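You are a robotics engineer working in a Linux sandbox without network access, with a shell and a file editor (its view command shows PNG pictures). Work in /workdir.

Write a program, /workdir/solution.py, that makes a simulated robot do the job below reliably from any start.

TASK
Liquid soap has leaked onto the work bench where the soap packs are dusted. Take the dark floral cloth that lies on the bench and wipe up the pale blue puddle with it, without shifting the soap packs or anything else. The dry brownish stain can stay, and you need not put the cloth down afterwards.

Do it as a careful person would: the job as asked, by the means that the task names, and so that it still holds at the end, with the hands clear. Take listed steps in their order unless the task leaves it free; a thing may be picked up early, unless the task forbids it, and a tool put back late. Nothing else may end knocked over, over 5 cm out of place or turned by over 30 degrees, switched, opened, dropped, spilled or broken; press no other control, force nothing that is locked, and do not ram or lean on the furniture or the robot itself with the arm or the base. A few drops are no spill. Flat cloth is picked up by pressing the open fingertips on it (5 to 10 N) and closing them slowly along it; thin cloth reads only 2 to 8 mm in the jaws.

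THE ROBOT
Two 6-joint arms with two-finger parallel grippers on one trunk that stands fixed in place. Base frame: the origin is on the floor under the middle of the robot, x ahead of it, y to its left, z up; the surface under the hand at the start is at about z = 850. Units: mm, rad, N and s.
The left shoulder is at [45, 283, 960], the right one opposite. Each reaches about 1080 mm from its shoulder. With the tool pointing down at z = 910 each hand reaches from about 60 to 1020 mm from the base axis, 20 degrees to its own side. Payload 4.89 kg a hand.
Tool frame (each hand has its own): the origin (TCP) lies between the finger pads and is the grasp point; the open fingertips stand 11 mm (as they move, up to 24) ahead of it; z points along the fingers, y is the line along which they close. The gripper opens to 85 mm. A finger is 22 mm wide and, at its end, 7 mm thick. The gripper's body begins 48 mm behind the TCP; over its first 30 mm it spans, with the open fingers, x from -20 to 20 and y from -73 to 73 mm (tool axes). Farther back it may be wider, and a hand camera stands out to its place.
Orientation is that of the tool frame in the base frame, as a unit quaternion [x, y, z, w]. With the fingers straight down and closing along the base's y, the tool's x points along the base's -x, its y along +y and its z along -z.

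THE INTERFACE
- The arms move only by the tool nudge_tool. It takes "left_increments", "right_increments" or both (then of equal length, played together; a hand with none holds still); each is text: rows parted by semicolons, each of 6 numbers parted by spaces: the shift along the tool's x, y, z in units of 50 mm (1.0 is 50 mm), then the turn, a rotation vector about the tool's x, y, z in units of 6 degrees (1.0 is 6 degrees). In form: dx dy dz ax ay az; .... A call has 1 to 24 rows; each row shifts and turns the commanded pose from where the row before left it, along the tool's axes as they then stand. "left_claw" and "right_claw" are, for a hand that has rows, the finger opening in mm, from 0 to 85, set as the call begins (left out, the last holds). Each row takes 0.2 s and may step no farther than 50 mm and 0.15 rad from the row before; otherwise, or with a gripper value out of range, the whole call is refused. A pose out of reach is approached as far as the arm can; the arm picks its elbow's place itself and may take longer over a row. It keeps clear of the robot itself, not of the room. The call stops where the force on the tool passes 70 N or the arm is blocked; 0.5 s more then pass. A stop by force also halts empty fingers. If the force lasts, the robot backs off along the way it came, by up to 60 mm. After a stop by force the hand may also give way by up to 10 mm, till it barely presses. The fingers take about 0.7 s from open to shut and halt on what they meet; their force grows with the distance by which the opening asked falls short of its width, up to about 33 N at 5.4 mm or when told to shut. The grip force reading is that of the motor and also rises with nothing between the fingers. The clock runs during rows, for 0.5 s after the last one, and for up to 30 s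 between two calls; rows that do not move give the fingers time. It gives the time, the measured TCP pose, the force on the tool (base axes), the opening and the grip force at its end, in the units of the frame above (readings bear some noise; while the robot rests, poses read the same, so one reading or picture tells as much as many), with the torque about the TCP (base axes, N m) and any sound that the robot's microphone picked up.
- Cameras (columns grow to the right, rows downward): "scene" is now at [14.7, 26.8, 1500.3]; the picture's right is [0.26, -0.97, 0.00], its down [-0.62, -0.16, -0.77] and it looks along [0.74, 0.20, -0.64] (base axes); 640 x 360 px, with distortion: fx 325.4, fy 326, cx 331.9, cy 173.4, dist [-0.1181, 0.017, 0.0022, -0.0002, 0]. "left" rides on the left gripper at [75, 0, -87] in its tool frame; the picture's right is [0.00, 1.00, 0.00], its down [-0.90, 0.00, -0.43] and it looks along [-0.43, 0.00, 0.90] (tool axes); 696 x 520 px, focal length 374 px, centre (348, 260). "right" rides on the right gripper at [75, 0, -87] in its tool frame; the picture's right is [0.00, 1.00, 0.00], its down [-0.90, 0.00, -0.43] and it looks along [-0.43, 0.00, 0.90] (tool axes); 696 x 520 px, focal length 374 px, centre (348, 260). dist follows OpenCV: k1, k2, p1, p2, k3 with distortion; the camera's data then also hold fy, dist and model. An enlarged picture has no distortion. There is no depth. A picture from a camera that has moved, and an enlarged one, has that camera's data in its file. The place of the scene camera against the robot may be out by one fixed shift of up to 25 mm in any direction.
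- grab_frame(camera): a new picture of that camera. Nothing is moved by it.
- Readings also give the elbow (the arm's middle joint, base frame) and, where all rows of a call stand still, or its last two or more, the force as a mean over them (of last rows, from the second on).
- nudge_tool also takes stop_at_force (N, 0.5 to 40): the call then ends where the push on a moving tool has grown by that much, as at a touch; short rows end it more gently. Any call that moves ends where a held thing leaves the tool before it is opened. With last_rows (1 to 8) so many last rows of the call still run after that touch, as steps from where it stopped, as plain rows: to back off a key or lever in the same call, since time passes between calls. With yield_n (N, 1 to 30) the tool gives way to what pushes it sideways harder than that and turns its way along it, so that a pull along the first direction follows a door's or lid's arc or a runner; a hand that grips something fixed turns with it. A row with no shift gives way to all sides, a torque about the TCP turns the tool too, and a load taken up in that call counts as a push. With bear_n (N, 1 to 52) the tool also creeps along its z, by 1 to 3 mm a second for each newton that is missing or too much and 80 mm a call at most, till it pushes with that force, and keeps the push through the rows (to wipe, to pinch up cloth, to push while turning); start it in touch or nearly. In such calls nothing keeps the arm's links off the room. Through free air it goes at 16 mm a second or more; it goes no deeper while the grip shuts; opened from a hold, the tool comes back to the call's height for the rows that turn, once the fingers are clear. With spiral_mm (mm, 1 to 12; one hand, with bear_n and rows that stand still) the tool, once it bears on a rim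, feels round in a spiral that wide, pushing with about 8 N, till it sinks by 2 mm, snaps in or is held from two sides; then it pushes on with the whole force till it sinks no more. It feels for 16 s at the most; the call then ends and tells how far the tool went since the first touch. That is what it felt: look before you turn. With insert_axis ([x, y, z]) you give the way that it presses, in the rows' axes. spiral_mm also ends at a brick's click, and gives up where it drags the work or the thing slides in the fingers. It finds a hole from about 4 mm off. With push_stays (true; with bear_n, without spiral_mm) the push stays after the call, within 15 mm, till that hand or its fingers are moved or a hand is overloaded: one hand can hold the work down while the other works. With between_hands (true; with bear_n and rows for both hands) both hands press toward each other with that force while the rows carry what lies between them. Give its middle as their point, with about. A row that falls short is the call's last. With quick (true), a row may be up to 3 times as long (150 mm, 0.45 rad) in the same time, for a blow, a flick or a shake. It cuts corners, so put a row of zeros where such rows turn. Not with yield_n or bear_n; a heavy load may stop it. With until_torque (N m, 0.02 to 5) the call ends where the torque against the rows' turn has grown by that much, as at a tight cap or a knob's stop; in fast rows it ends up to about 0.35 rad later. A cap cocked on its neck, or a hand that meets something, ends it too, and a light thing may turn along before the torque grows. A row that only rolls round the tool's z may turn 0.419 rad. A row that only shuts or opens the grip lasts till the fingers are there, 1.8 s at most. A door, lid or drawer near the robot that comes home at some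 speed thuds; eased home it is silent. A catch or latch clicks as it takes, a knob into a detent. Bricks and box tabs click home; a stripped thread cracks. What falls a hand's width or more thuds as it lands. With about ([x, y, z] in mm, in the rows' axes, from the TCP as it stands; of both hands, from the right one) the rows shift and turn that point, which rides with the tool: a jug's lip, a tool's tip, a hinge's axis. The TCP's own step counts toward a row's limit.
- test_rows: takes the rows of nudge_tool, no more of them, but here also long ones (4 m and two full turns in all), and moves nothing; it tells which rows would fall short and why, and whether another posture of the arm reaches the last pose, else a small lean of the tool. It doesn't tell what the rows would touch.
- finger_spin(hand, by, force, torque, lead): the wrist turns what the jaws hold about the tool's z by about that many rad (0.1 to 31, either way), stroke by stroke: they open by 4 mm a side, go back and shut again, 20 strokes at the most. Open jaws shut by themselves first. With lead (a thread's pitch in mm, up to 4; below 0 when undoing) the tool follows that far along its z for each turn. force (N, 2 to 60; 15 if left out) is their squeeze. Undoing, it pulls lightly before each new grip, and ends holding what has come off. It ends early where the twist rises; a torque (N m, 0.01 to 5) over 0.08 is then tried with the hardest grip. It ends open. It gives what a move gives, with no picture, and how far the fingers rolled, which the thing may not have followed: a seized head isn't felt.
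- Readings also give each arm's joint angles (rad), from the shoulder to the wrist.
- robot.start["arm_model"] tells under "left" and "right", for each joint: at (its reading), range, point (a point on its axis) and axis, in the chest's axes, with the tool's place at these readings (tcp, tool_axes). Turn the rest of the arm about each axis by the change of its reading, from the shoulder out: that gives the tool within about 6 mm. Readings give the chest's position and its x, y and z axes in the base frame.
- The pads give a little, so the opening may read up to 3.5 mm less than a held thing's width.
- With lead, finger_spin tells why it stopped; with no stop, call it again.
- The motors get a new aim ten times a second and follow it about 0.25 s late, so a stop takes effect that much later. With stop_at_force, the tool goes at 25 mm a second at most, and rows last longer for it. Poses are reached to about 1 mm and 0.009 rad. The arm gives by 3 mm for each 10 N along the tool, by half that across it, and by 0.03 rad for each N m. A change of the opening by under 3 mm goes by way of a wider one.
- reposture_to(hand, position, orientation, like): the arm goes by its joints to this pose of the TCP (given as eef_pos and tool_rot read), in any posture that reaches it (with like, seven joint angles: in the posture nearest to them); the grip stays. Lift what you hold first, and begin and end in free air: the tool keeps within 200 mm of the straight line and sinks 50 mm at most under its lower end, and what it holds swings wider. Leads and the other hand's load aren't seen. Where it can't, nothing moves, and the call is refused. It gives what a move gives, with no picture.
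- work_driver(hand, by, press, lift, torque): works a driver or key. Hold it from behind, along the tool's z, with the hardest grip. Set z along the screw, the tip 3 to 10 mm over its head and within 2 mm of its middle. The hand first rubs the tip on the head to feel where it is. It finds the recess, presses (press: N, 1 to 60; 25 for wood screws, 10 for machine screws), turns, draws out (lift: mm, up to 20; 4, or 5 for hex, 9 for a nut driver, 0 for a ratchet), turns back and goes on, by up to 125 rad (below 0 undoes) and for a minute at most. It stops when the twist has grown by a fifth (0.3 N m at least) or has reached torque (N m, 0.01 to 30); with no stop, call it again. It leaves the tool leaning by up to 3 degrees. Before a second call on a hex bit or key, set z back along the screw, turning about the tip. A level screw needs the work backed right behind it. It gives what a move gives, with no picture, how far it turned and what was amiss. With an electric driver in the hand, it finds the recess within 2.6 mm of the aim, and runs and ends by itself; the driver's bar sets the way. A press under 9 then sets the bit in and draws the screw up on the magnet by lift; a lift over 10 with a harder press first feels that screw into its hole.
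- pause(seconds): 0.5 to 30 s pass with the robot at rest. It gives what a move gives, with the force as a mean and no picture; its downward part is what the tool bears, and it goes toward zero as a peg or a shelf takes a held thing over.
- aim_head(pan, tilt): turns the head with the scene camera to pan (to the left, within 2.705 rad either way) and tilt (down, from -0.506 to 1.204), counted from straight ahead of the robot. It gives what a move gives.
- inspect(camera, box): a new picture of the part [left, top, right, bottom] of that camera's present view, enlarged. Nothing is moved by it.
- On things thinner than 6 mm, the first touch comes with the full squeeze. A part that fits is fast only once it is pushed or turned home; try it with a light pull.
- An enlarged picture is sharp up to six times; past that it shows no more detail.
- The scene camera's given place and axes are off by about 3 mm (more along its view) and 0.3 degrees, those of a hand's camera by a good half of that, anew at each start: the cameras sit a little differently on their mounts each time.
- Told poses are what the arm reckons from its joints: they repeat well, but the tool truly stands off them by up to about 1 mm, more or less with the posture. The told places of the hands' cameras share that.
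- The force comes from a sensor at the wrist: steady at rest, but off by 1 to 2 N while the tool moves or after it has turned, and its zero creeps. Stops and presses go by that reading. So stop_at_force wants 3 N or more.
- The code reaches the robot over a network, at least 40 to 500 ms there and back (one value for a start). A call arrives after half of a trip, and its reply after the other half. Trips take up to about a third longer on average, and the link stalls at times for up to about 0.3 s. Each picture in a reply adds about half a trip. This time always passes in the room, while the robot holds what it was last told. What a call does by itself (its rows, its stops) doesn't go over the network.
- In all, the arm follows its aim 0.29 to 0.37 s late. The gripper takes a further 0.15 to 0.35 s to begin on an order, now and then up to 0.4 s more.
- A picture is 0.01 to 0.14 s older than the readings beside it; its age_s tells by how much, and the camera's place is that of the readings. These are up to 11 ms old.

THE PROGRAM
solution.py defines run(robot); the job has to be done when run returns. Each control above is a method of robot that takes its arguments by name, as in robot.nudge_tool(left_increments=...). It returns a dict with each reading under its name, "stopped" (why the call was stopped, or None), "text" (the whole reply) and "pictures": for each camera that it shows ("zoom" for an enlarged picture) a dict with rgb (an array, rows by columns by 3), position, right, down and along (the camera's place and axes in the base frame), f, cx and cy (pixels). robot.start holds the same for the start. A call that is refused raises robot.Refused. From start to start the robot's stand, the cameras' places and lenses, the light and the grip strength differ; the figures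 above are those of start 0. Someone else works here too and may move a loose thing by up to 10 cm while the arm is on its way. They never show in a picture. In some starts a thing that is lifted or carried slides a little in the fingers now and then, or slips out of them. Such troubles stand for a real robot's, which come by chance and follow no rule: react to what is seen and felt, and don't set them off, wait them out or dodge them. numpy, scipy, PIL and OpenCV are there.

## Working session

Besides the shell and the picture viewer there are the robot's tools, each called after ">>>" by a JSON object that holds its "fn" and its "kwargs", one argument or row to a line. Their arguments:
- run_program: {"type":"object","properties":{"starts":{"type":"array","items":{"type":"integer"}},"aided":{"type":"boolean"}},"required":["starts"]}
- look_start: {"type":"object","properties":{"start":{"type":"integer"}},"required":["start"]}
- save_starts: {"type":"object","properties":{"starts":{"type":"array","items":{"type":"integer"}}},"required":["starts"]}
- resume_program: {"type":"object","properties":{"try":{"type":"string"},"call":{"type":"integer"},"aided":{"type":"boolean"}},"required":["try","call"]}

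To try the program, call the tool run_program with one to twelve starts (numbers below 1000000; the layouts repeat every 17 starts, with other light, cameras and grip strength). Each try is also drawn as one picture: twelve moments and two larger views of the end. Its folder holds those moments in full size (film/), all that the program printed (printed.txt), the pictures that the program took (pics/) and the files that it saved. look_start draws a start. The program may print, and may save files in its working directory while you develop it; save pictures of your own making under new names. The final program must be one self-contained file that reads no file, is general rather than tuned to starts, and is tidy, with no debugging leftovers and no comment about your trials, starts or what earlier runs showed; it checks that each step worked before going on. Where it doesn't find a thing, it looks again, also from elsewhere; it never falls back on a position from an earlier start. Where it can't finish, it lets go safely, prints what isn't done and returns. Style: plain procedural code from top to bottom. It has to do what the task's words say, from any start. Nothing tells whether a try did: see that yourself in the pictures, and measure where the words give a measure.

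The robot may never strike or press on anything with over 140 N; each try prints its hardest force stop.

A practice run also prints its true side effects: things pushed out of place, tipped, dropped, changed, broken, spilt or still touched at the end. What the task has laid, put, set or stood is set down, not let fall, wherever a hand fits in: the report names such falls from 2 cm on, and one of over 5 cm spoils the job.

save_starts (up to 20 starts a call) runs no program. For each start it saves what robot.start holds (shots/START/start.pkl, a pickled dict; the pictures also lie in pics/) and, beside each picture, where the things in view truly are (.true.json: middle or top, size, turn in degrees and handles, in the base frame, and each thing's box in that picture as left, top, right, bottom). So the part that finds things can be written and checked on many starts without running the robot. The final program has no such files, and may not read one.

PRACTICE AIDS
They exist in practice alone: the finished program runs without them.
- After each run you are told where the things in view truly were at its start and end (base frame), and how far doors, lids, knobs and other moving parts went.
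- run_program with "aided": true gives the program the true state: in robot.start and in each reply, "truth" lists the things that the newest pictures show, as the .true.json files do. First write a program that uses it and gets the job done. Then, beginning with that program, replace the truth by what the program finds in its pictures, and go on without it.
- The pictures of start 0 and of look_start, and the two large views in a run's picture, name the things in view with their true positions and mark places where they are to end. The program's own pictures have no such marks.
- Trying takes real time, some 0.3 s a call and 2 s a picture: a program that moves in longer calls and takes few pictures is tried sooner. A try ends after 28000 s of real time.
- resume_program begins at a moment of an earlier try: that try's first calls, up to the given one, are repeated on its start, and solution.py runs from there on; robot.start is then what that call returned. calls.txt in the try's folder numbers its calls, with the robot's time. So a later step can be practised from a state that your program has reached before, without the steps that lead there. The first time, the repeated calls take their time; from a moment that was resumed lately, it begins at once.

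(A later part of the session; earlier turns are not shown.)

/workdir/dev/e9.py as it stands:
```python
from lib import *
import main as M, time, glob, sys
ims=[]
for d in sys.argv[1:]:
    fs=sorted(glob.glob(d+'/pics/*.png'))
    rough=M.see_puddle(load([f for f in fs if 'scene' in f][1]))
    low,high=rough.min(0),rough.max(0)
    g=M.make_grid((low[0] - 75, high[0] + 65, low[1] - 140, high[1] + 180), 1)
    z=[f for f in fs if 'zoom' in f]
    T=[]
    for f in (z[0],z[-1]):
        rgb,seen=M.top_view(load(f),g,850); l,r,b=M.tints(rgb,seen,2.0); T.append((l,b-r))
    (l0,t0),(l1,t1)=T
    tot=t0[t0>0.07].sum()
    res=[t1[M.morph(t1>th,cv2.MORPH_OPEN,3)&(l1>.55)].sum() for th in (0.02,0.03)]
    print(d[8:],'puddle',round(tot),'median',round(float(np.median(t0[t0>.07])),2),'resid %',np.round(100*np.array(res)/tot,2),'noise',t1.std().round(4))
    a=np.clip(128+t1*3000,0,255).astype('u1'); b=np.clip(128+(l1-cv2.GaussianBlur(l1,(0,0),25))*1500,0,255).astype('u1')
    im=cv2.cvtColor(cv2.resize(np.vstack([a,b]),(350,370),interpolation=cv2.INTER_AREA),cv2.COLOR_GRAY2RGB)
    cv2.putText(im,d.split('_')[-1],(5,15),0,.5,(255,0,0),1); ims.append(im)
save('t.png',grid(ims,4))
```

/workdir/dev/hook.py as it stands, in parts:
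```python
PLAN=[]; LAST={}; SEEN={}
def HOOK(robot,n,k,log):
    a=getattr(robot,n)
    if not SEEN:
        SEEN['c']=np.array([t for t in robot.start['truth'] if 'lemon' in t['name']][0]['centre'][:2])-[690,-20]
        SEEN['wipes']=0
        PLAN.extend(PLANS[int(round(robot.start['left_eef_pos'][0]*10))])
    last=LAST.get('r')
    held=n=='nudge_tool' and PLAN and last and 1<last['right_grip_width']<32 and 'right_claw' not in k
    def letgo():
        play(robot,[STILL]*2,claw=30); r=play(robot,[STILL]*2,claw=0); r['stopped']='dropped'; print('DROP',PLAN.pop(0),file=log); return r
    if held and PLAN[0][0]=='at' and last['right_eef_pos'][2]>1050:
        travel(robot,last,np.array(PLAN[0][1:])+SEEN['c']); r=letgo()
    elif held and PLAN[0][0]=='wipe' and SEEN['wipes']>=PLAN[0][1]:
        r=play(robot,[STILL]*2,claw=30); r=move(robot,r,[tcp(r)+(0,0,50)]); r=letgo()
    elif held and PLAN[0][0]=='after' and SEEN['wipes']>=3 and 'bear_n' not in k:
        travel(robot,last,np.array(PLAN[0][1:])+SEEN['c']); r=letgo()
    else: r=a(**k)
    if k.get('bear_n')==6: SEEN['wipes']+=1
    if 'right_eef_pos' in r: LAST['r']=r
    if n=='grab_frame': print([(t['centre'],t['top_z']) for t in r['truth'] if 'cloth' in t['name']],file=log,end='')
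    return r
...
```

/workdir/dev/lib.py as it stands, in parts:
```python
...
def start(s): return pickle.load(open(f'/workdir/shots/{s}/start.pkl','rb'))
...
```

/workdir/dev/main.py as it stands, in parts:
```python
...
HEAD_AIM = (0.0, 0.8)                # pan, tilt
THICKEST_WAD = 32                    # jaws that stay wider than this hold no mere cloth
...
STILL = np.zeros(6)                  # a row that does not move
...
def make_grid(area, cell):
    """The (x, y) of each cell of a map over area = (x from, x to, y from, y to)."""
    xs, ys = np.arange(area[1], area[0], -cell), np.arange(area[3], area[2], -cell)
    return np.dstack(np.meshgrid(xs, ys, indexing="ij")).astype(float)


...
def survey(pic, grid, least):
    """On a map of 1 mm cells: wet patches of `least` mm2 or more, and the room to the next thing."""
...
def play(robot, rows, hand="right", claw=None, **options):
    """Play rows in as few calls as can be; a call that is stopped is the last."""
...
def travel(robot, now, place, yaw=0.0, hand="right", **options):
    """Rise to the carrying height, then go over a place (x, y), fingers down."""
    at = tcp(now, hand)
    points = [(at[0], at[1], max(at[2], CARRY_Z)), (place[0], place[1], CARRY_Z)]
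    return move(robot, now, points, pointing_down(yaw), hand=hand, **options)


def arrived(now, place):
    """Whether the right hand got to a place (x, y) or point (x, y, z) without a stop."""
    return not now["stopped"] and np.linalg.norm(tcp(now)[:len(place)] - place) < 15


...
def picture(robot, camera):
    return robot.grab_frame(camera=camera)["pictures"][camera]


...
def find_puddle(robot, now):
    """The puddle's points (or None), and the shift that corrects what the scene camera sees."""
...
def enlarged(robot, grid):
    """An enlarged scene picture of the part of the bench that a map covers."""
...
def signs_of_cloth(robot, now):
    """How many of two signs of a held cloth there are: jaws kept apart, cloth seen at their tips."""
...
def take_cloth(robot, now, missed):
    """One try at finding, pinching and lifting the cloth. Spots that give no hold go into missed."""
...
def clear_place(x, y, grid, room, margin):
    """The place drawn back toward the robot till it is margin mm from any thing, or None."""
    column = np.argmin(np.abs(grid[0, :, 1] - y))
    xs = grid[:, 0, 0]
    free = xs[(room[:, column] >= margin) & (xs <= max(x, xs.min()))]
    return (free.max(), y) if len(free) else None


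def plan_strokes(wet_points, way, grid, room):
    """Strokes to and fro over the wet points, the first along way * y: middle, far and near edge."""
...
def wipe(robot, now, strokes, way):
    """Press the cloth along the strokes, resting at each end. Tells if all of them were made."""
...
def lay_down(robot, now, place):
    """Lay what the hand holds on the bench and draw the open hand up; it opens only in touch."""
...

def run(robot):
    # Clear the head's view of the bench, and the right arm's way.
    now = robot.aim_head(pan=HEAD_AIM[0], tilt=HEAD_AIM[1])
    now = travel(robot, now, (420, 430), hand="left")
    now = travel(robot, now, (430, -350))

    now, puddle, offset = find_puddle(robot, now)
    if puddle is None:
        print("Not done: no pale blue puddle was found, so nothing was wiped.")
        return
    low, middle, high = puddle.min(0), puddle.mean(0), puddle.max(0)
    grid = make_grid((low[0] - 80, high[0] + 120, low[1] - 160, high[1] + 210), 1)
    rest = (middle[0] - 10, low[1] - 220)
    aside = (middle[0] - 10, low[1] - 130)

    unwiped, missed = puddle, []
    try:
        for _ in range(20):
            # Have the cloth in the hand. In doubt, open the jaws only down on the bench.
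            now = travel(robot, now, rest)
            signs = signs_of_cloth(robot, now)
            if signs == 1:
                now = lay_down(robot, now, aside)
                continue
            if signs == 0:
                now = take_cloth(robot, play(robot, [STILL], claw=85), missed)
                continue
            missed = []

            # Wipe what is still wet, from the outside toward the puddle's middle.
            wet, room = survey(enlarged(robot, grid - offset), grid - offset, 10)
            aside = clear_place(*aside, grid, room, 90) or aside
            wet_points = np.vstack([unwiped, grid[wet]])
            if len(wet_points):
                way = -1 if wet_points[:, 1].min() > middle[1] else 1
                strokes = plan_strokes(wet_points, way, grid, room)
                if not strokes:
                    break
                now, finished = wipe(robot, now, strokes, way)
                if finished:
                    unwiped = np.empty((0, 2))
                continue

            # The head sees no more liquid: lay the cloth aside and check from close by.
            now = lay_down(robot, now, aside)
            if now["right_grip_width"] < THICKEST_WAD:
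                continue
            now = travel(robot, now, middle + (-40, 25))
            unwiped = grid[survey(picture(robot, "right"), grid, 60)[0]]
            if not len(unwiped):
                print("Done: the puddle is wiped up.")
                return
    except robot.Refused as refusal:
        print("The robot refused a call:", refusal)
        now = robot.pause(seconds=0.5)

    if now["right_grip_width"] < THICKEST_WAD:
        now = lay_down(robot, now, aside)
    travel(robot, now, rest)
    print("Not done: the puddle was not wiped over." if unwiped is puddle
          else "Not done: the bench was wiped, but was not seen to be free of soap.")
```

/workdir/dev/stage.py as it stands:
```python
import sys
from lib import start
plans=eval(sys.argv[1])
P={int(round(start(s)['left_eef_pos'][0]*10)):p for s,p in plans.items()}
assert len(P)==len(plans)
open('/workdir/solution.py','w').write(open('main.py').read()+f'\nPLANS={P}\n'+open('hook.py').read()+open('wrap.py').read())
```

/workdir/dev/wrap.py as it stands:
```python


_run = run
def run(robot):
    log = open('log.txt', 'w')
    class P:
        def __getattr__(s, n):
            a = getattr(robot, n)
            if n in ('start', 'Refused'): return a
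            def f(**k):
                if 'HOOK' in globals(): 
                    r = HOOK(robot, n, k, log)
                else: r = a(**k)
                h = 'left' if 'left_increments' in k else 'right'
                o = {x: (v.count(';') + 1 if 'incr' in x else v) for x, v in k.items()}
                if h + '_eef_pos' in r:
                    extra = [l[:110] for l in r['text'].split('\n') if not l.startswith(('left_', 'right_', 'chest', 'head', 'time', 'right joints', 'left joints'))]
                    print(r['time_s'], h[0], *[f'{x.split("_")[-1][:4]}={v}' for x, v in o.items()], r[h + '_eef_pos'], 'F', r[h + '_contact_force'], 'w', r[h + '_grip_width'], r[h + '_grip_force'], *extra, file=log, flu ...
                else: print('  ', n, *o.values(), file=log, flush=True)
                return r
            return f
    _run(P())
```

View /workdir/dev/t.png

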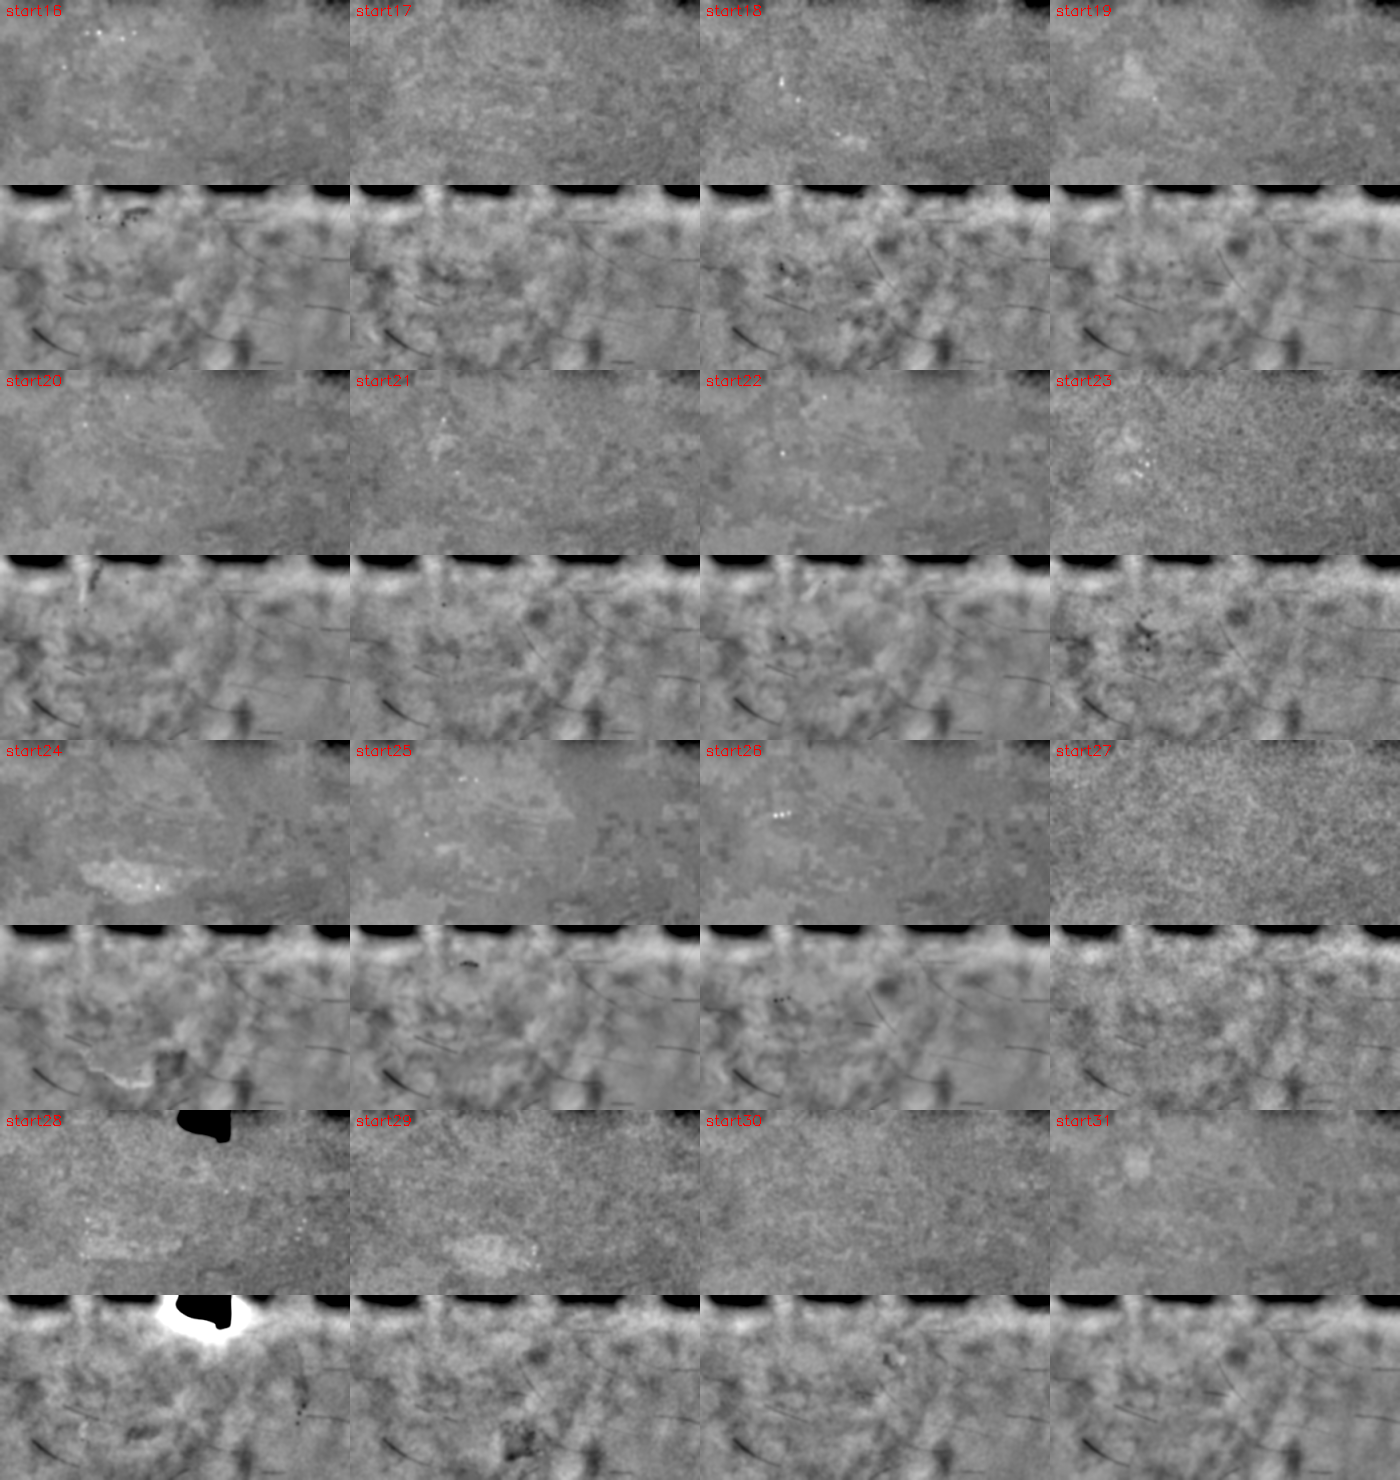

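```bash
cd /workdir/dev && python3 - <<'EOF'
s=open('main.py').read()
a=s.index('def run(robot):')
s=s[:a]+'''def run(robot):
    # Clear the head's view of the bench, and the right arm's way.
    now = robot.aim_head(pan=HEAD_AIM[0], tilt=HEAD_AIM[1])
    for hand, place in (("left", (420, 430)), ("right", (430, -350))):
        now = travel(robot, now, place, hand=hand)
        if now["stopped"]:
            now = travel(robot, now, place, hand=hand)
        if now["stopped"]:
            print(f"Not done: the {hand} arm is blocked, so nothing was wiped.")
            return

    now, puddle, offset = find_puddle(robot, now)
    if puddle is None:
        print("Not done: no pale blue puddle was found, so nothing was wiped.")
        return
    low, middle, high = puddle.min(0), puddle.mean(0), puddle.max(0)
    grid = make_grid((low[0] - 80, high[0] + 120, low[1] - 160, high[1] + 210), 1)
    rest = (middle[0] - 10, low[1] - 220)
    aside = (middle[0] - 10, low[1] - 130)

    # Go over the puddle, then more widely, for the film that is smeared out and hardly shows.
    areas = [np.array([low, high]), np.array([low - 20, high + 20])]
    passes, missed = 0, []
    try:
        for _ in range(24):
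            # Have the cloth in the hand. In doubt, open the jaws only down on the bench.
            now = travel(robot, now, rest)
            if not arrived(now, rest):
                continue
            signs = signs_of_cloth(robot, now)
            if signs == 1:
                now = lay_down(robot, now, aside)
                continue
            if signs == 0:
                now = take_cloth(robot, play(robot, [STILL], claw=85), missed)
                continue
            missed = []

            # Wipe the next area and all that is seen to be wet, working toward the middle.
            wet, room = survey(enlarged(robot, grid - offset), grid - offset, 10)
            aside = clear_place(*aside, grid, room, 90) or aside
            wet_points = np.vstack(areas[:1] + [grid[wet]])
            if len(wet_points):
                way = -1 if wet_points[:, 1].mean() > middle[1] + 20 else 1
                strokes = plan_strokes(wet_points, way, grid, room)
                if not strokes:
                    break
                now, finished = wipe(robot, now, strokes, way)
                if finished:
                    areas, passes = areas[1:], passes + 1
                continue

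            # The head sees no more liquid: lay the cloth aside and check from close by.
            now = lay_down(robot, now, aside)
            if now["right_grip_width"] < THICKEST_WAD:
                continue
            now = travel(robot, now, middle + (-40, 25))
            wet, _ = survey(picture(robot, "right"), grid, 60)
            if not wet.any():
                print("Done: the puddle is wiped up.")
                return
            areas = [grid[wet]]
    except robot.Refused as refusal:
        print("The robot refused a call:", refusal)
        now = robot.pause(seconds=0.5)

    if now["right_grip_width"] < THICKEST_WAD:
        now = lay_down(robot, now, aside)
    travel(robot, now, rest)
    print("Not done: the bench was wiped, but was not seen to be free of soap." if passes
          else "Not done: the puddle could not be wiped with the cloth.")
'''
open('main.py','w').write(s)
from lib import *
L=np.array([start(s)['left_eef_pos']+start(s)['right_eef_pos'] for s in range(37)]); print(L.min(0),L.max(0))
EOF
awk 'length>104' main.py; cd .. && cp dev/main.py solution.py && python3 -c "import solution" && python3 -m pyflakes solution.py; wc -l solution.py
```

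```text
[ 482.1  114.5 1034.   492.2 -420.7 1040.1] [ 664.6  338.4 1144.8  694.9 -176.2 1141.7]
    box = np.clip([cols.min() - 2, rows.min() - 2, cols.max() + 3, rows.max() + 3], 0, [width, height] * 2)
510 solution.py
python3.13: No module named pyflakes
```

```bash
cd /workdir/dev && python3 - <<'EOF'
s=open('main.py').read()
s=s.replace('''    box = np.clip([cols.min() - 2, rows.min() - 2, cols.max() + 3, rows.max() + 3], 0, [width, height] * 2)
''','''    box = [cols.min() - 2, rows.min() - 2, cols.max() + 3, rows.max() + 3]
    box = np.clip(box, 0, [width, height, width, height])
''')
open('main.py','w').write(s)
h=open('hook.py').read()
h=h.replace("play(robot,[STILL]*2,claw=30); r=play(robot,[STILL]*2,claw=0)","play(robot,[STILL]*4,claw=60); r=play(robot,[STILL]*3,claw=0)")
h+='''
_moved=cloth_has_moved
def cloth_has_moved(*a):
    if PLAN and PLAN[0][0]=='moved': PLAN.pop(0); return True
    return _moved(*a)
_see=see_cloth
def see_cloth(pic):
    if PLAN and PLAN[0][0]=='blind':
        if pic.get('dist') is not None: return None
        r=_see(pic)
        if r is not None: PLAN.pop(0); print('hand found',r.mean(0).round(),len(r))
        return r
    return _see(pic)
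'''
open('hook.py','w').write(h)
EOF
python3 stage.py "{34:[('moved',),('edge',80,0)],20:[('edge',20,60)],32:[('blind',),('after',480,-30)],33:[('at',780,-100),('blind',)],35:[('at',660,-215),('wipe',5)],36:[('at',820,-170)]}" && cd .. && python3 -c "import solution"
```

```text
(no output)
```

>>> {"fn": "run_program", "kwargs": {
  "starts": [34,20,32,33,35,36],
  "aided": true
}}

```text
start 34: the program ran to its end; ended at 159 s after 71 calls; force stops 0; side effects: none; picture: runs/011_start34/film.png
truly, at the start (base frame, mm): spare floral cloth middle [915.0, -46.0, 854.0], its own corners [[1028.0, -151.0, 855.0], [1017.0, 61.0, 856.0], [817.0, 54.0, 853.0], [829.0, -159.0, 853.0]], 100% lying open; sticky herbal soap pack middle [680.0, -280.0, 878.0], turned 90.0 degrees; shelf care card middle [620.0, -470.0, 850.0], turned -90.0 degrees; dusty aqua soap pack middle [670.0, -150.0, 878.0], turned 90.0 degrees; dusty rose soap pack middle [680.0, 95.0, 879.0], turned 90.0 degrees; self-inking stamp middle [620.0, -620.0, 894.0], turned -90.0 degrees; dusty lemon soap pack middle [690.0, -20.0, 878.0], turned 90.0 degrees; scan key middle [800.0, -520.0, 879.0], slid to -0.0 (shut 0.0, open 2.0); kitchen scale tare button middle [864.0, -325.0, 869.0], slid to -0.0 (shut 0.0, open 2.0); stamp's sprung foot middle [620.0, -620.0, 869.0], slid to -0.0 (shut 0.0, open 12.0); wad of shrink film middle [800.0, 153.0, 855.0], its own corners [[783.0, 142.0, 850.0], [818.0, 184.0, 858.0], [827.0, 162.0, 859.0], [775.0, 122.0, 852.0]], 24% lying open; spray bottle trigger middle [924.0, 138.0, 1075.0], turned to -0.0 degrees (shut 0.0, open 20.0); spray bottle middle [890.0, 150.0, 985.0], turned 160.0 degrees; price checker middle [888.0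, -520.0, 950.0], turned 90.0 degrees; plastic crate middle [860.0, 380.0, 935.0], turned -180.0 degrees; kitchen scale middle [950.0, -270.0, 859.0], turned -90.0 degrees
truly, at the end (base frame, mm): spare floral cloth middle [438.0, -305.0, 866.0], its own corners [[484.0, -353.0, 853.0], [510.0, -322.0, 853.0], [461.0, -312.0, 855.0], [332.0, -356.0, 862.0]], 33% lying open; dusty aqua soap pack middle [670.0, -150.0, 878.0], turned 90.0 degrees; dusty lemon soap pack middle [690.0, -20.0, 878.0], turned 90.0 degrees; dusty rose soap pack middle [680.0, 95.0, 879.0], turned 90.0 degrees; sticky herbal soap pack middle [680.0, -280.0, 878.0], turned 90.0 degrees
truly, parts that move: scan key slides from 0 (shut) to 2 (open) mm: -0 at the start, -0 to -0 on the way, -0 at the end; kitchen scale tare button slides from 0 (shut) to 2 (open) mm: -0 at the start, -0 to -0 on the way, -0 at the end; stamp's sprung foot slides from 0 (shut) to 12 (open) mm: -0 at the start, -0 to -0 on the way, -0 at the end; spray bottle trigger turns from 0 (shut) to 20 (open) degrees: -0 at the start, -0 to -0 on the way, -0 at the end
Done: the puddle is wiped up.

start 20: the program ran to its end; ended at 155 s after 62 calls; force stops 0; side effects: none; picture: runs/011_start20/film.png
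truly, at the start (base frame, mm): spare floral cloth middle [915.0, -46.0, 854.0], its own corners [[1028.0, -152.0, 855.0], [1017.0, 60.0, 856.0], [817.0, 54.0, 853.0], [829.0, -159.0, 853.0]], 100% lying open; dusty rose soap pack middle [680.0, 95.0, 879.0], turned 90.0 degrees; dusty lemon soap pack middle [690.0, -20.0, 878.0], turned 90.0 degrees; wad of shrink film middle [800.0, 153.0, 855.0], its own corners [[783.0, 141.0, 850.0], [818.0, 184.0, 858.0], [827.0, 162.0, 859.0], [775.0, 122.0, 852.0]], 24% lying open; spray bottle middle [890.0, 150.0, 985.0], turned 160.0 degrees; sticky herbal soap pack middle [680.0, -280.0, 878.0], turned 90.0 degrees; dusty aqua soap pack middle [670.0, -150.0, 878.0], turned 90.0 degrees; spray bottle trigger middle [924.0, 137.0, 1075.0], turned to -0.0 degrees (shut 0.0, open 20.0); shelf care card middle [620.0, -470.0, 850.0], turned -90.0 degrees; plastic crate middle [860.0, 380.0, 935.0], turned -180.0 degrees; herbal soap pack middle [850.0, 380.0, 890.0], turned 180.0 degrees
truly, at the end (base frame, mm): spare floral cloth middle [444.0, -321.0, 866.0], its own corners [[484.0, -351.0, 853.0], [530.0, -291.0, 854.0], [448.0, -349.0, 868.0], [383.0, -391.0, 862.0]], 37% lying open; dusty aqua soap pack middle [670.0, -150.0, 878.0], turned 90.0 degrees; dusty lemon soap pack middle [690.0, -20.0, 878.0], turned 90.0 degrees; dusty rose soap pack middle [680.0, 95.0, 879.0], turned 90.0 degrees; sticky herbal soap pack middle [680.0, -280.0, 878.0], turned 90.0 degrees
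truly, parts that move: spray bottle trigger turns from 0 (shut) to 20 (open) degrees: -0 at the start, -0 to -0 on the way, -0 at the end; stamp's sprung foot slides from 0 (shut) to 12 (open) mm: -0 at the start, -0 to -0 on the way, -0 at the end; kitchen scale tare button slides from 0 (shut) to 2 (open) mm: -0 at the start, -0 to -0 on the way, -0 at the end
Done: the puddle is wiped up.

start 32: the program ran to its end; ended at 193 s after 88 calls; force stops 0; side effects: none; picture: runs/011_start32/film.png
truly, at the start (base frame, mm): spare floral cloth middle [865.0, 4.0, 854.0], its own corners [[978.0, -102.0, 855.0], [967.0, 110.0, 856.0], [767.0, 104.0, 853.0], [779.0, -109.0, 853.0]], 100% lying open; dusty rose soap pack middle [630.0, 145.0, 879.0], turned 90.0 degrees; sticky herbal soap pack middle [630.0, -230.0, 878.0], turned 90.0 degrees; dusty aqua soap pack middle [620.0, -100.0, 878.0], turned 90.0 degrees; dusty lemon soap pack middle [640.0, 30.0, 878.0], turned 90.0 degrees; wad of shrink film middle [750.0, 203.0, 855.0], its own corners [[733.0, 191.0, 850.0], [768.0, 234.0, 858.0], [777.0, 212.0, 859.0], [725.0, 172.0, 852.0]], 24% lying open; spray bottle middle [840.0, 200.0, 985.0], turned 160.0 degrees; shelf care card middle [570.0, -420.0, 850.0], turned -90.0 degrees; spray bottle trigger middle [874.0, 187.0, 1075.0], turned to -0.0 degrees (shut 0.0, open 20.0); kitchen scale tare button middle [814.0, -275.0, 869.0], slid to -0.0 (shut 0.0, open 2.0); plastic crate middle [810.0, 430.0, 935.0], turned -180.0 degrees; herbal soap pack middle [800.0, 430.0, 890.0], turned 180.0 degrees; scan key middle [750.0, -470.0, 879.0], slid to -0.0 (shut 0.0, open 2.0); self-inking stamp middle [570.0, -570.0, 894.0],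 turned -90.0 degrees; stamp's sprung foot middle [570.0, -570.0, 869.0], slid to -0.0 (shut 0.0, open 12.0); kitchen scale middle [900.0, -220.0, 859.0], turned -90.0 degrees
truly, at the end (base frame, mm): spare floral cloth middle [407.0, -222.0, 868.0], its own corners [[429.0, -248.0, 853.0], [519.0, -230.0, 857.0], [379.0, -252.0, 853.0], [351.0, -210.0, 853.0]], 32% lying open; dusty aqua soap pack middle [620.0, -100.0, 878.0], turned 90.0 degrees; dusty lemon soap pack middle [640.0, 30.0, 878.0], turned 90.0 degrees; dusty rose soap pack middle [630.0, 145.0, 879.0], turned 90.0 degrees; sticky herbal soap pack middle [630.0, -230.0, 878.0], turned 90.0 degrees; herbal soap pack middle [800.0, 430.0, 890.0], turned 180.0 degrees; plastic crate middle [810.0, 430.0, 935.0], turned -180.0 degrees
truly, parts that move: spray bottle trigger turns from 0 (shut) to 20 (open) degrees: -0 at the start, -0 to -0 on the way, -0 at the end; kitchen scale tare button slides from 0 (shut) to 2 (open) mm: -0 at the start, -0 to -0 on the way, -0 at the end; scan key slides from 0 (shut) to 2 (open) mm: -0 at the start, -0 to -0 on the way, -0 at the end; stamp's sprung foot slides from 0 (shut) to 12 (open) mm: -0 at the start, -0 to -0 on the way, -0 at the end
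hand found [830. -69.] 1271
Done: the puddle is wiped up.

start 33: the program ran to its end; ended at 257 s after 121 calls; force stops 0; side effects: none; picture: runs/011_start33/film.png
truly, at the start (base frame, mm): spare floral cloth middle [865.0, 4.0, 854.0], its own corners [[978.0, -102.0, 855.0], [967.0, 110.0, 856.0], [767.0, 104.0, 853.0], [779.0, -109.0, 853.0]], 100% lying open; dusty rose soap pack middle [630.0, 145.0, 879.0], turned 90.0 degrees; sticky herbal soap pack middle [630.0, -230.0, 878.0], turned 90.0 degrees; shelf care card middle [570.0, -420.0, 850.0], turned -90.0 degrees; dusty lemon soap pack middle [640.0, 30.0, 878.0], turned 90.0 degrees; dusty aqua soap pack middle [620.0, -100.0, 878.0], turned 90.0 degrees; wad of shrink film middle [750.0, 203.0, 855.0], its own corners [[733.0, 191.0, 850.0], [768.0, 234.0, 858.0], [777.0, 212.0, 859.0], [725.0, 172.0, 852.0]], 24% lying open; self-inking stamp middle [570.0, -570.0, 894.0], turned -90.0 degrees; spray bottle middle [840.0, 200.0, 985.0], turned 160.0 degrees; stamp's sprung foot middle [570.0, -570.0, 869.0], slid to -0.0 (shut 0.0, open 12.0); scan key middle [750.0, -470.0, 879.0], slid to -0.0 (shut 0.0, open 2.0); spray bottle trigger middle [874.0, 187.0, 1075.0], turned to -0.0 degrees (shut 0.0, open 20.0); kitchen scale tare button middle [814.0, -275.0, 869.0], slid to -0.0 (shut 0.0, open 2.0); herbal soap pack middle [800.0, 430.0, 890.0], turned 180.0 degrees; plastic crate middle [810.0, 430.0, 935.0], turned -180.0 degrees; price checker middle [838.0, -470.0, 950.0], turned 90.0 degrees
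truly, at the end (base frame, mm): spare floral cloth middle [420.0, -235.0, 868.0], its own corners [[450.0, -243.0, 871.0], [473.0, -233.0, 852.0], [369.0, -263.0, 853.0], [312.0, -219.0, 853.0]], 33% lying open; dusty aqua soap pack middle [620.0, -100.0, 878.0], turned 90.0 degrees; dusty lemon soap pack middle [640.0, 30.0, 878.0], turned 90.0 degrees; dusty rose soap pack middle [630.0, 145.0, 879.0], turned 90.0 degrees; sticky herbal soap pack middle [630.0, -230.0, 878.0], turned 90.0 degrees; herbal soap pack middle [800.0, 430.0, 890.0], turned 180.0 degrees; plastic crate middle [810.0, 430.0, 935.0], turned -180.0 degrees
truly, parts that move: stamp's sprung foot slides from 0 (shut) to 12 (open) mm: -0 at the start, -0 to -0 on the way, -0 at the end; scan key slides from 0 (shut) to 2 (open) mm: -0 at the start, -0 to -0 on the way, -0 at the end; spray bottle trigger turns from 0 (shut) to 20 (open) degrees: -0 at the start, -0 to -0 on the way, -0 at the end; kitchen scale tare button slides from 0 (shut) to 2 (open) mm: -0 at the start, -0 to -0 on the way, -0 at the end
hand found [760. -50.] 2844
Done: the puddle is wiped up.

start 35: the program ran to its end; ended at 309 s after 117 calls; force stops 0; side effects: none; picture: runs/011_start35/film.png
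truly, at the start (base frame, mm): spare floral cloth middle [865.0, 54.0, 854.0], its own corners [[978.0, -52.0, 855.0], [967.0, 160.0, 856.0], [767.0, 154.0, 853.0], [779.0, -59.0, 853.0]], 100% lying open; sticky herbal soap pack middle [630.0, -180.0, 878.0], turned 90.0 degrees; kitchen scale tare button middle [814.0, -225.0, 869.0], slid to -0.0 (shut 0.0, open 2.0); dusty rose soap pack middle [630.0, 195.0, 879.0], turned 90.0 degrees; scan key middle [750.0, -420.0, 879.0], slid to -0.0 (shut 0.0, open 2.0); shelf care card middle [570.0, -370.0, 850.0], turned -90.0 degrees; dusty lemon soap pack middle [640.0, 80.0, 878.0], turned 90.0 degrees; price checker middle [838.0, -420.0, 950.0], turned 90.0 degrees; dusty aqua soap pack middle [620.0, -50.0, 878.0], turned 90.0 degrees; kitchen scale middle [900.0, -170.0, 859.0], turned -90.0 degrees; self-inking stamp middle [570.0, -520.0, 894.0], turned -90.0 degrees; wad of shrink film middle [750.0, 253.0, 855.0], its own corners [[733.0, 241.0, 850.0], [768.0, 284.0, 858.0], [777.0, 262.0, 859.0], [725.0, 222.0, 852.0]], 24% lying open; stamp's sprung foot middle [570.0, -520.0, 869.0], slid to -0.0 (shut 0.0, open 12.0); spray bottle middle [840.0, 250.0, 985.0], turned 160.0 degrees; spray bottle trigger middle [874.0, 237.0, 1075.0], turned to -0.0 degrees (shut 0.0, open 20.0); price checker plug middle [992.0, -550.0, 955.0], turned -90.0 degrees
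truly, at the end (base frame, mm): spare floral cloth middle [426.0, -190.0, 870.0], its own corners [[430.0, -211.0, 852.0], [457.0, -262.0, 859.0], [408.0, -224.0, 855.0], [325.0, -129.0, 866.0]], 30% lying open; dusty aqua soap pack middle [620.0, -50.0, 878.0], turned 90.0 degrees; dusty lemon soap pack middle [640.0, 80.0, 878.0], turned 90.0 degrees; dusty rose soap pack middle [630.0, 195.0, 879.0], turned 90.0 degrees; sticky herbal soap pack middle [630.0, -182.0, 878.0], turned 91.0 degrees; herbal soap pack middle [800.0, 480.0, 890.0], turned 180.0 degrees; plastic crate middle [810.0, 480.0, 935.0], turned -180.0 degrees; wad of shrink film middle [750.0, 253.0, 855.0], its own corners [[733.0, 241.0, 850.0], [768.0, 284.0, 858.0], [777.0, 262.0, 859.0], [725.0, 222.0, 852.0]], 24% lying open
truly, parts that move: kitchen scale tare button slides from 0 (shut) to 2 (open) mm: -0 at the start, -0 to -0 on the way, -0 at the end; scan key slides from 0 (shut) to 2 (open) mm: -0 at the start, -0 to -0 on the way, -0 at the end; stamp's sprung foot slides from 0 (shut) to 12 (open) mm: -0 at the start, -0 to -0 on the way, -0 at the end; spray bottle trigger turns from 0 (shut) to 20 (open) degrees: -0 at the start, -0 to -0 on the way, -0 at the end
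Done: the puddle is wiped up.

start 36: the program ran to its end; ended at 181 s after 80 calls; force stops 0; side effects: none; picture: runs/011_start36/film.png
truly, at the start (base frame, mm): spare floral cloth middle [865.0, 4.0, 854.0], its own corners [[978.0, -102.0, 855.0], [967.0, 110.0, 856.0], [767.0, 104.0, 853.0], [779.0, -109.0, 853.0]], 100% lying open; dusty rose soap pack middle [630.0, 145.0, 879.0], turned 90.0 degrees; dusty lemon soap pack middle [640.0, 30.0, 878.0], turned 90.0 degrees; wad of shrink film middle [750.0, 203.0, 855.0], its own corners [[733.0, 191.0, 850.0], [768.0, 234.0, 858.0], [777.0, 212.0, 859.0], [725.0, 172.0, 852.0]], 24% lying open; sticky herbal soap pack middle [630.0, -230.0, 878.0], turned 90.0 degrees; spray bottle middle [840.0, 200.0, 985.0], turned 160.0 degrees; dusty aqua soap pack middle [620.0, -100.0, 878.0], turned 90.0 degrees; spray bottle trigger middle [874.0, 187.0, 1075.0], turned to -0.0 degrees (shut 0.0, open 20.0); shelf care card middle [570.0, -420.0, 850.0], turned -90.0 degrees; herbal soap pack middle [800.0, 430.0, 890.0], turned 180.0 degrees; plastic crate middle [810.0, 430.0, 935.0], turned -180.0 degrees; kitchen scale tare button middle [814.0, -275.0, 869.0], slid to -0.0 (shut 0.0, open 2.0); aqua soap pack middle [900.0, 430.0, 890.0], turned -180.0 degrees; scan key middle [750.0, -470.0, 879.0], slid to -0.0 (shut 0.0, open 2.0); self-inking stamp middle [570.0, -570.0, 894.0], turned -90.0 degrees
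truly, at the end (base frame, mm): spare floral cloth middle [417.0, -245.0, 868.0], its own corners [[473.0, -202.0, 853.0], [525.0, -261.0, 853.0], [378.0, -240.0, 856.0], [325.0, -264.0, 858.0]], 35% lying open; dusty aqua soap pack middle [620.0, -100.0, 878.0], turned 90.0 degrees; dusty lemon soap pack middle [640.0, 30.0, 878.0], turned 90.0 degrees; dusty rose soap pack middle [630.0, 145.0, 879.0], turned 90.0 degrees; sticky herbal soap pack middle [630.0, -230.0, 878.0], turned 90.0 degrees; herbal soap pack middle [800.0, 430.0, 890.0], turned 180.0 degrees; plastic crate middle [810.0, 430.0, 935.0], turned -180.0 degrees
truly, parts that move: spray bottle trigger turns from 0 (shut) to 20 (open) degrees: -0 at the start, -0 to -0 on the way, -0 at the end; kitchen scale tare button slides from 0 (shut) to 2 (open) mm: -0 at the start, -0 to -0 on the way, -0 at the end; scan key slides from 0 (shut) to 2 (open) mm: -0 at the start, -0 to -0 on the way, -0 at the end; stamp's sprung foot slides from 0 (shut) to 12 (open) mm: -0 at the start, -0 to -0 on the way, -0 at the end
Done: the puddle is wiped up.
```

```bash
cd /workdir/dev && cp main.py ../solution.py && python3 e9.py ../runs/011_start* && for s in 34 33 35 36; do echo == $s; grep -E "DROP|claw=0|forc=4" ../runs/011_start$s/log.txt | cut -c1-88; done; sed -n '/DROP/,$p' ../runs/011_start33/log.txt | cut -c1-100 | head -64
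```

```text
011_start20 puddle 2055 median 0.23 resid % [0. 0.] noise 0.0055
011_start32 puddle 1889 median 0.22 resid % [0. 0.] noise 0.0046
011_start33 puddle 1936 median 0.22 resid % [0.01 0.  ] noise 0.0049
011_start34 puddle 2044 median 0.22 resid % [0. 0.] noise 0.005
011_start35 puddle 2149 median 0.22 resid % [0. 0.] noise 0.0046
011_start36 puddle 2060 median 0.23 resid % [0. 0.] noise 0.0051
== 34
35.3 r forc=4 incr=14 [975.4, -55.6, 866.6] F [0.6, -0.1, 2.2] w 85.1 0.5 stopped in row
40.2 r n=7 claw=0 incr=3 [974.0, -57.2, 878.6] F [2.5, 0.0, 8.4] w 6.4 12.7
55.7 r forc=4 incr=17 [477.1, -218.9, 891.1] F [0.3, -0.2, 1.2] w 5.1 21.8 stopped in ro
100.2 r forc=4 incr=17 [483.9, -236.0, 890.7] F [0.0, -0.4, 2.7] w 5.1 22.2 stopped in r
149.9 r forc=4 incr=16 [466.9, -286.0, 892.1] F [0.6, 0.5, 2.9] w 5.1 21.8 stopped in ro
== 33
25.8 r forc=4 incr=14 [858.4, 2.9, 866.1] F [0.4, -0.2, 1.0] w 85.2 0.6 stopped in row 1
33.3 r n=7 claw=0 incr=3 [856.6, 1.7, 878.5] F [1.4, -0.1, 7.3] w 6.4 12.0
DROP ('at', 780, -100)
69.3 r forc=4 incr=21 [696.1, -52.0, 922.3] F [0.2, -0.7, 2.3] w 85.2 0.3 stopped in row
78.3 r claw=0 incr=3 [696.2, -51.4, 936.3] F [-0.3, -0.2, -0.3] w 0.0 20.8
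95.9 r forc=4 incr=17 [417.4, -233.9, 873.9] F [0.0, -0.2, 1.1] w 24.8 0.0 stopped in ro
118.6 r forc=4 incr=19 [731.1, -69.5, 870.2] F [-1.1, 0.1, 3.0] w 85.2 0.1 stopped in ro
124.1 r n=7 claw=0 incr=3 [730.7, -68.1, 882.1] F [-1.5, 2.0, 8.2] w 12.8 25.3
140.0 r forc=4 incr=17 [430.1, -168.2, 885.5] F [0.5, 0.9, 1.8] w 12.4 24.9 stopped in r
189.2 r forc=4 incr=17 [430.5, 160.1, 887.2] F [-0.1, 0.3, 2.4] w 12.4 25.0 stopped in r
247.1 r forc=4 incr=17 [417.8, -234.1, 888.3] F [0.3, 0.5, 2.1] w 12.4 25.1 stopped in r
== 35
34.5 r forc=4 incr=15 [866.2, 49.7, 866.6] F [0.7, 1.0, 1.2] w 85.2 0.2 stopped in row 1
40.2 r n=7 claw=0 incr=3 [864.1, 48.8, 878.7] F [-0.1, 1.1, 7.0] w 4.4 42.7
DROP ('at', 660, -215)
74.1 r forc=4 incr=14 [600.8, -141.1, 916.4] F [-0.3, -0.4, 1.2] w 85.2 0.4 stopped in r
84.9 r claw=0 incr=3 [600.6, -140.8, 929.9] F [0.4, -0.2, -0.6] w 4.4 42.9
101.4 r forc=4 incr=17 [433.9, -124.0, 891.6] F [-0.4, 0.8, 2.1] w 4.4 43.0 stopped in r
DROP ('wipe', 5)
155.8 r forc=4 incr=20 [473.2, -142.5, 868.7] F [-0.2, -0.2, 1.9] w 85.7 1.5 stopped in 
161.6 r n=7 claw=0 incr=3 [473.6, -141.8, 880.9] F [0.4, 2.5, 7.9] w 15.6 40.8
181.3 r forc=4 incr=17 [435.6, 199.5, 883.0] F [-0.1, -0.9, 2.2] w 15.1 39.4 stopped in 
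240.4 r forc=4 incr=17 [436.2, -140.5, 883.7] F [0.0, -0.9, 1.6] w 15.1 38.7 stopped in 
297.0 r forc=4 incr=17 [421.5, -191.2, 883.2] F [0.6, -0.7, 2.1] w 15.1 38.2 stopped in 
== 36
24.5 r forc=4 incr=15 [862.5, 3.2, 866.1] F [0.2, 0.3, 1.9] w 85.2 0.4 stopped in row 11
29.6 r n=7 claw=0 incr=3 [860.2, 2.4, 878.4] F [1.5, 1.9, 7.5] w 4.8 40.1
DROP ('at', 820, -170)
56.1 r forc=4 incr=20 [763.6, -129.0, 868.5] F [0.1, -0.5, 0.4] w 85.2 0.7 stopped in ro
61.2 r n=7 claw=0 incr=3 [764.1, -130.4, 880.2] F [1.1, -2.2, 7.6] w 12.0 37.2
75.9 r forc=4 incr=17 [431.6, -170.6, 884.1] F [-0.5, 0.0, 1.3] w 11.5 35.8 stopped in r
121.0 r forc=4 incr=17 [432.8, -186.3, 884.1] F [-0.1, 0.1, 1.6] w 11.5 34.8 stopped in 
171.2 r forc=4 incr=17 [418.2, -235.8, 883.5] F [-0.4, 0.1, 1.3] w 11.5 35.0 stopped in 
DROP ('at', 780, -100)
43.1 r incr=16 [730.3, -49.3, 1084.8] F [1.8, 0.3, 0.3] w 0.0 21.0
46.5 r incr=13 [416.1, -323.3, 1085.4] F [1.9, 0.3, 0.5] w 0.0 21.1
[([741.0, -54.0, 878.0], 923.0)]   grab_frame right
49.0 r claw=85 incr=1 [416.5, -323.1, 1085.5] F [1.8, 0.4, 0.2] w 85.2 0.2
[([741.0, -54.0, 878.0], 923.0)]   grab_frame scene
50.6 r pan=0.25 tilt=0.65 [416.5, -323.1, 1085.5] F [1.7, 0.1, 0.0] w 85.2 0.1
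[([741.0, -54.0, 878.0], 923.0)]   grab_frame scene
52.5 r pan=-0.3 tilt=0.95 [416.5, -323.1, 1085.5] F [1.8, 0.2, 0.3] w 85.2 0.0
[([741.0, -54.0, 878.0], 923.0)]   grab_frame scene
54.2 r pan=0.0 tilt=0.8 [416.5, -323.1, 1085.5] F [1.9, 0.0, 0.2] w 85.2 0.1
[([741.0, -54.0, 878.0], 923.0)]   grab_frame scene
55.8 r incr=2 [399.4, -300.5, 1085.4] F [1.7, 0.0, 0.2] w 85.2 0.1
[([741.0, -54.0, 878.0], 923.0)]   grab_frame right
59.0 r incr=10 [400.5, 1.1, 1086.7] F [1.6, 0.0, -0.1] w 85.2 0.0
[([741.0, -54.0, 878.0], 923.0)]   grab_frame right
62.2 r incr=10 [671.4, -128.8, 1083.9] F [1.8, 0.6, 0.3] w 85.2 0.1
[([741.0, -54.0, 878.0], 923.0)]   grab_frame right
63.7 r incr=2 [671.4, -96.7, 1085.0] F [1.8, 0.0, 0.2] w 85.2 0.0
[([741.0, -54.0, 878.0], 923.0)]   grab_frame right
65.6 r incr=3 [695.7, -52.1, 1031.4] F [2.0, 0.3, 0.3] w 85.2 0.0
[([741.0, -54.0, 878.0], 923.0)]   grab_frame right
67.5 r incr=3 [696.1, -51.6, 935.8] F [1.8, 0.4, 0.3] w 85.2 0.0
69.3 r forc=4 incr=21 [696.1, -52.0, 922.3] F [0.2, -0.7, 2.3] w 85.2 0.3 stopped in row 5 (right ha
70.3 r incr=1 [695.8, -51.8, 927.2] F [0.0, -0.7, 0.3] w 85.2 0.0
72.2 r claw=70 incr=3 [695.9, -51.8, 927.5] F [0.1, -0.4, 0.8] w 70.4 0.2
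73.2 r incr=1 [696.4, -51.8, 932.1] F [0.0, -0.3, 0.1] w 70.4 0.1
75.1 r claw=50 incr=3 [696.1, -52.4, 932.1] F [0.3, -0.1, -0.8] w 50.4 0.0
76.1 r incr=1 [696.2, -51.4, 936.3] F [0.0, -0.3, -0.1] w 50.4 0.1
78.3 r claw=0 incr=3 [696.2, -51.4, 936.3] F [-0.3, -0.2, -0.3] w 0.0 20.8
79.4 r incr=1 [696.2, -51.8, 939.5] F [-0.5, 0.2, -0.3] w 0.0 20.4
81.2 r claw=25.0 incr=3 [696.2, -51.7, 939.4] F [-0.4, 0.0, -0.6] w 24.8 0.0
83.6 r incr=8 [696.3, -51.3, 1084.7] F [0.0, -0.2, -0.3] w 24.8 0.0
87.1 r incr=13 [418.2, -325.0, 1085.6] F [0.2, -0.1, 0.2] w 24.8 0.2
[([741.0, -55.0, 877.0], 925.0)]   grab_frame right
88.9 r incr=3 [416.8, -284.1, 1085.1] F [-0.2, -0.7, 0.3] w 24.8 0.0
92.6 r incr=14 [417.8, -233.9, 914.5] F [0.5, 0.0, 0.2] w 24.8 0.1
95.9 r forc=4 incr=17 [417.4, -233.9, 873.9] F [0.0, -0.2, 1.1] w 24.8 0.0 stopped in row 13 (right 
96.9 r incr=1 [417.5, -233.6, 877.9] F [0.2, 0.1, -0.3] w 24.8 0.1
99.0 r claw=70 incr=3 [417.5, -233.6, 877.9] F [-0.1, 0.2, -0.1] w 70.4 0.1
101.2 r incr=7 [417.3, -234.3, 948.2] F [-0.2, 0.2, -0.2] w 70.4 0.1
103.0 r incr=5 [418.5, -233.1, 1084.8] F [0.0, 0.3, 0.0] w 70.4 0.0
104.7 r incr=4 [418.0, -324.3, 1085.0] F [-0.1, 0.8, -0.1] w 70.4 0.1
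106.1 r claw=85 incr=1 [418.0, -324.2, 1085.0] F [-0.3, 0.8, -0.1] w 85.2 0.1
[([741.0, -55.0, 877.0], 925.0)]   grab_frame scene
109.5 r incr=11 [697.0, -140.0, 1084.2] F [-0.8, -0.1, -0.1] w 85.2 0.0
[([741.0, -55.0, 877.0], 925.0)]   grab_frame right
111.2 r incr=2 [695.7, -110.8, 1085.3] F [-0.8, -0.1, -0.1] w 85.2 0.1
[([741.0, -55.0, 877.0], 925.0)]   grab_frame right
113.1 r incr=3 [731.5, -68.9, 1024.8] F [-0.2, 0.2, 0.1] w 85.2 0.0
[([741.0, -55.0, 877.0], 925.0)]   grab_frame right
115.0 r incr=3 [730.6, -69.2, 928.4] F [0.1, -0.1, 0.2] w 85.2 0.0
118.6 r forc=4 incr=19 [731.1, -69.5, 870.2] F [-1.1, 0.1, 3.0] w 85.2 0.1 stopped in row 15 (right 
119.8 r n=7 incr=2 [731.0, -69.5, 869.1] F [-0.2, 0.7, 4.6] w 85.6 0.4
124.1 r n=7 claw=0 incr=3 [730.7, -68.1, 882.1] F [-1.5, 2.0, 8.2] w 12.8 25.3
127.2 r incr=11 [731.5, -68.4, 1081.9] F [-0.2, 0.2, -0.1] w 12.4 24.4
130.6 r incr=13 [417.8, -322.9, 1085.5] F [-0.1, 0.6, -0.3] w 12.4 25.0
[([422.0, -323.0, 1053.0], 1092.0)]   grab_frame right
[([422.0, -323.0, 1054.0], 1092.0)]   grab_frame scene
   inspect scene [230, 179, 463, 286]
133.6 r incr=5 [428.5, -218.2, 1085.3] F [-0.3, -0.3, -0.6] w 12.4 25.1
137.2 r incr=14 [429.9, -167.9, 916.0] F [-0.4, -0.2, 0.0] w 12.4 24.6
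140.0 r forc=4 incr=17 [430.1, -168.2, 885.5] F [0.5, 0.9, 1.8] w 12.4 24.9 stopped in row 10 (right
144.4 r n=6 incr=18 [428.6, -84.2, 883.9] F [-0.4, -1.6, 5.8] w 12.4 24.9
```

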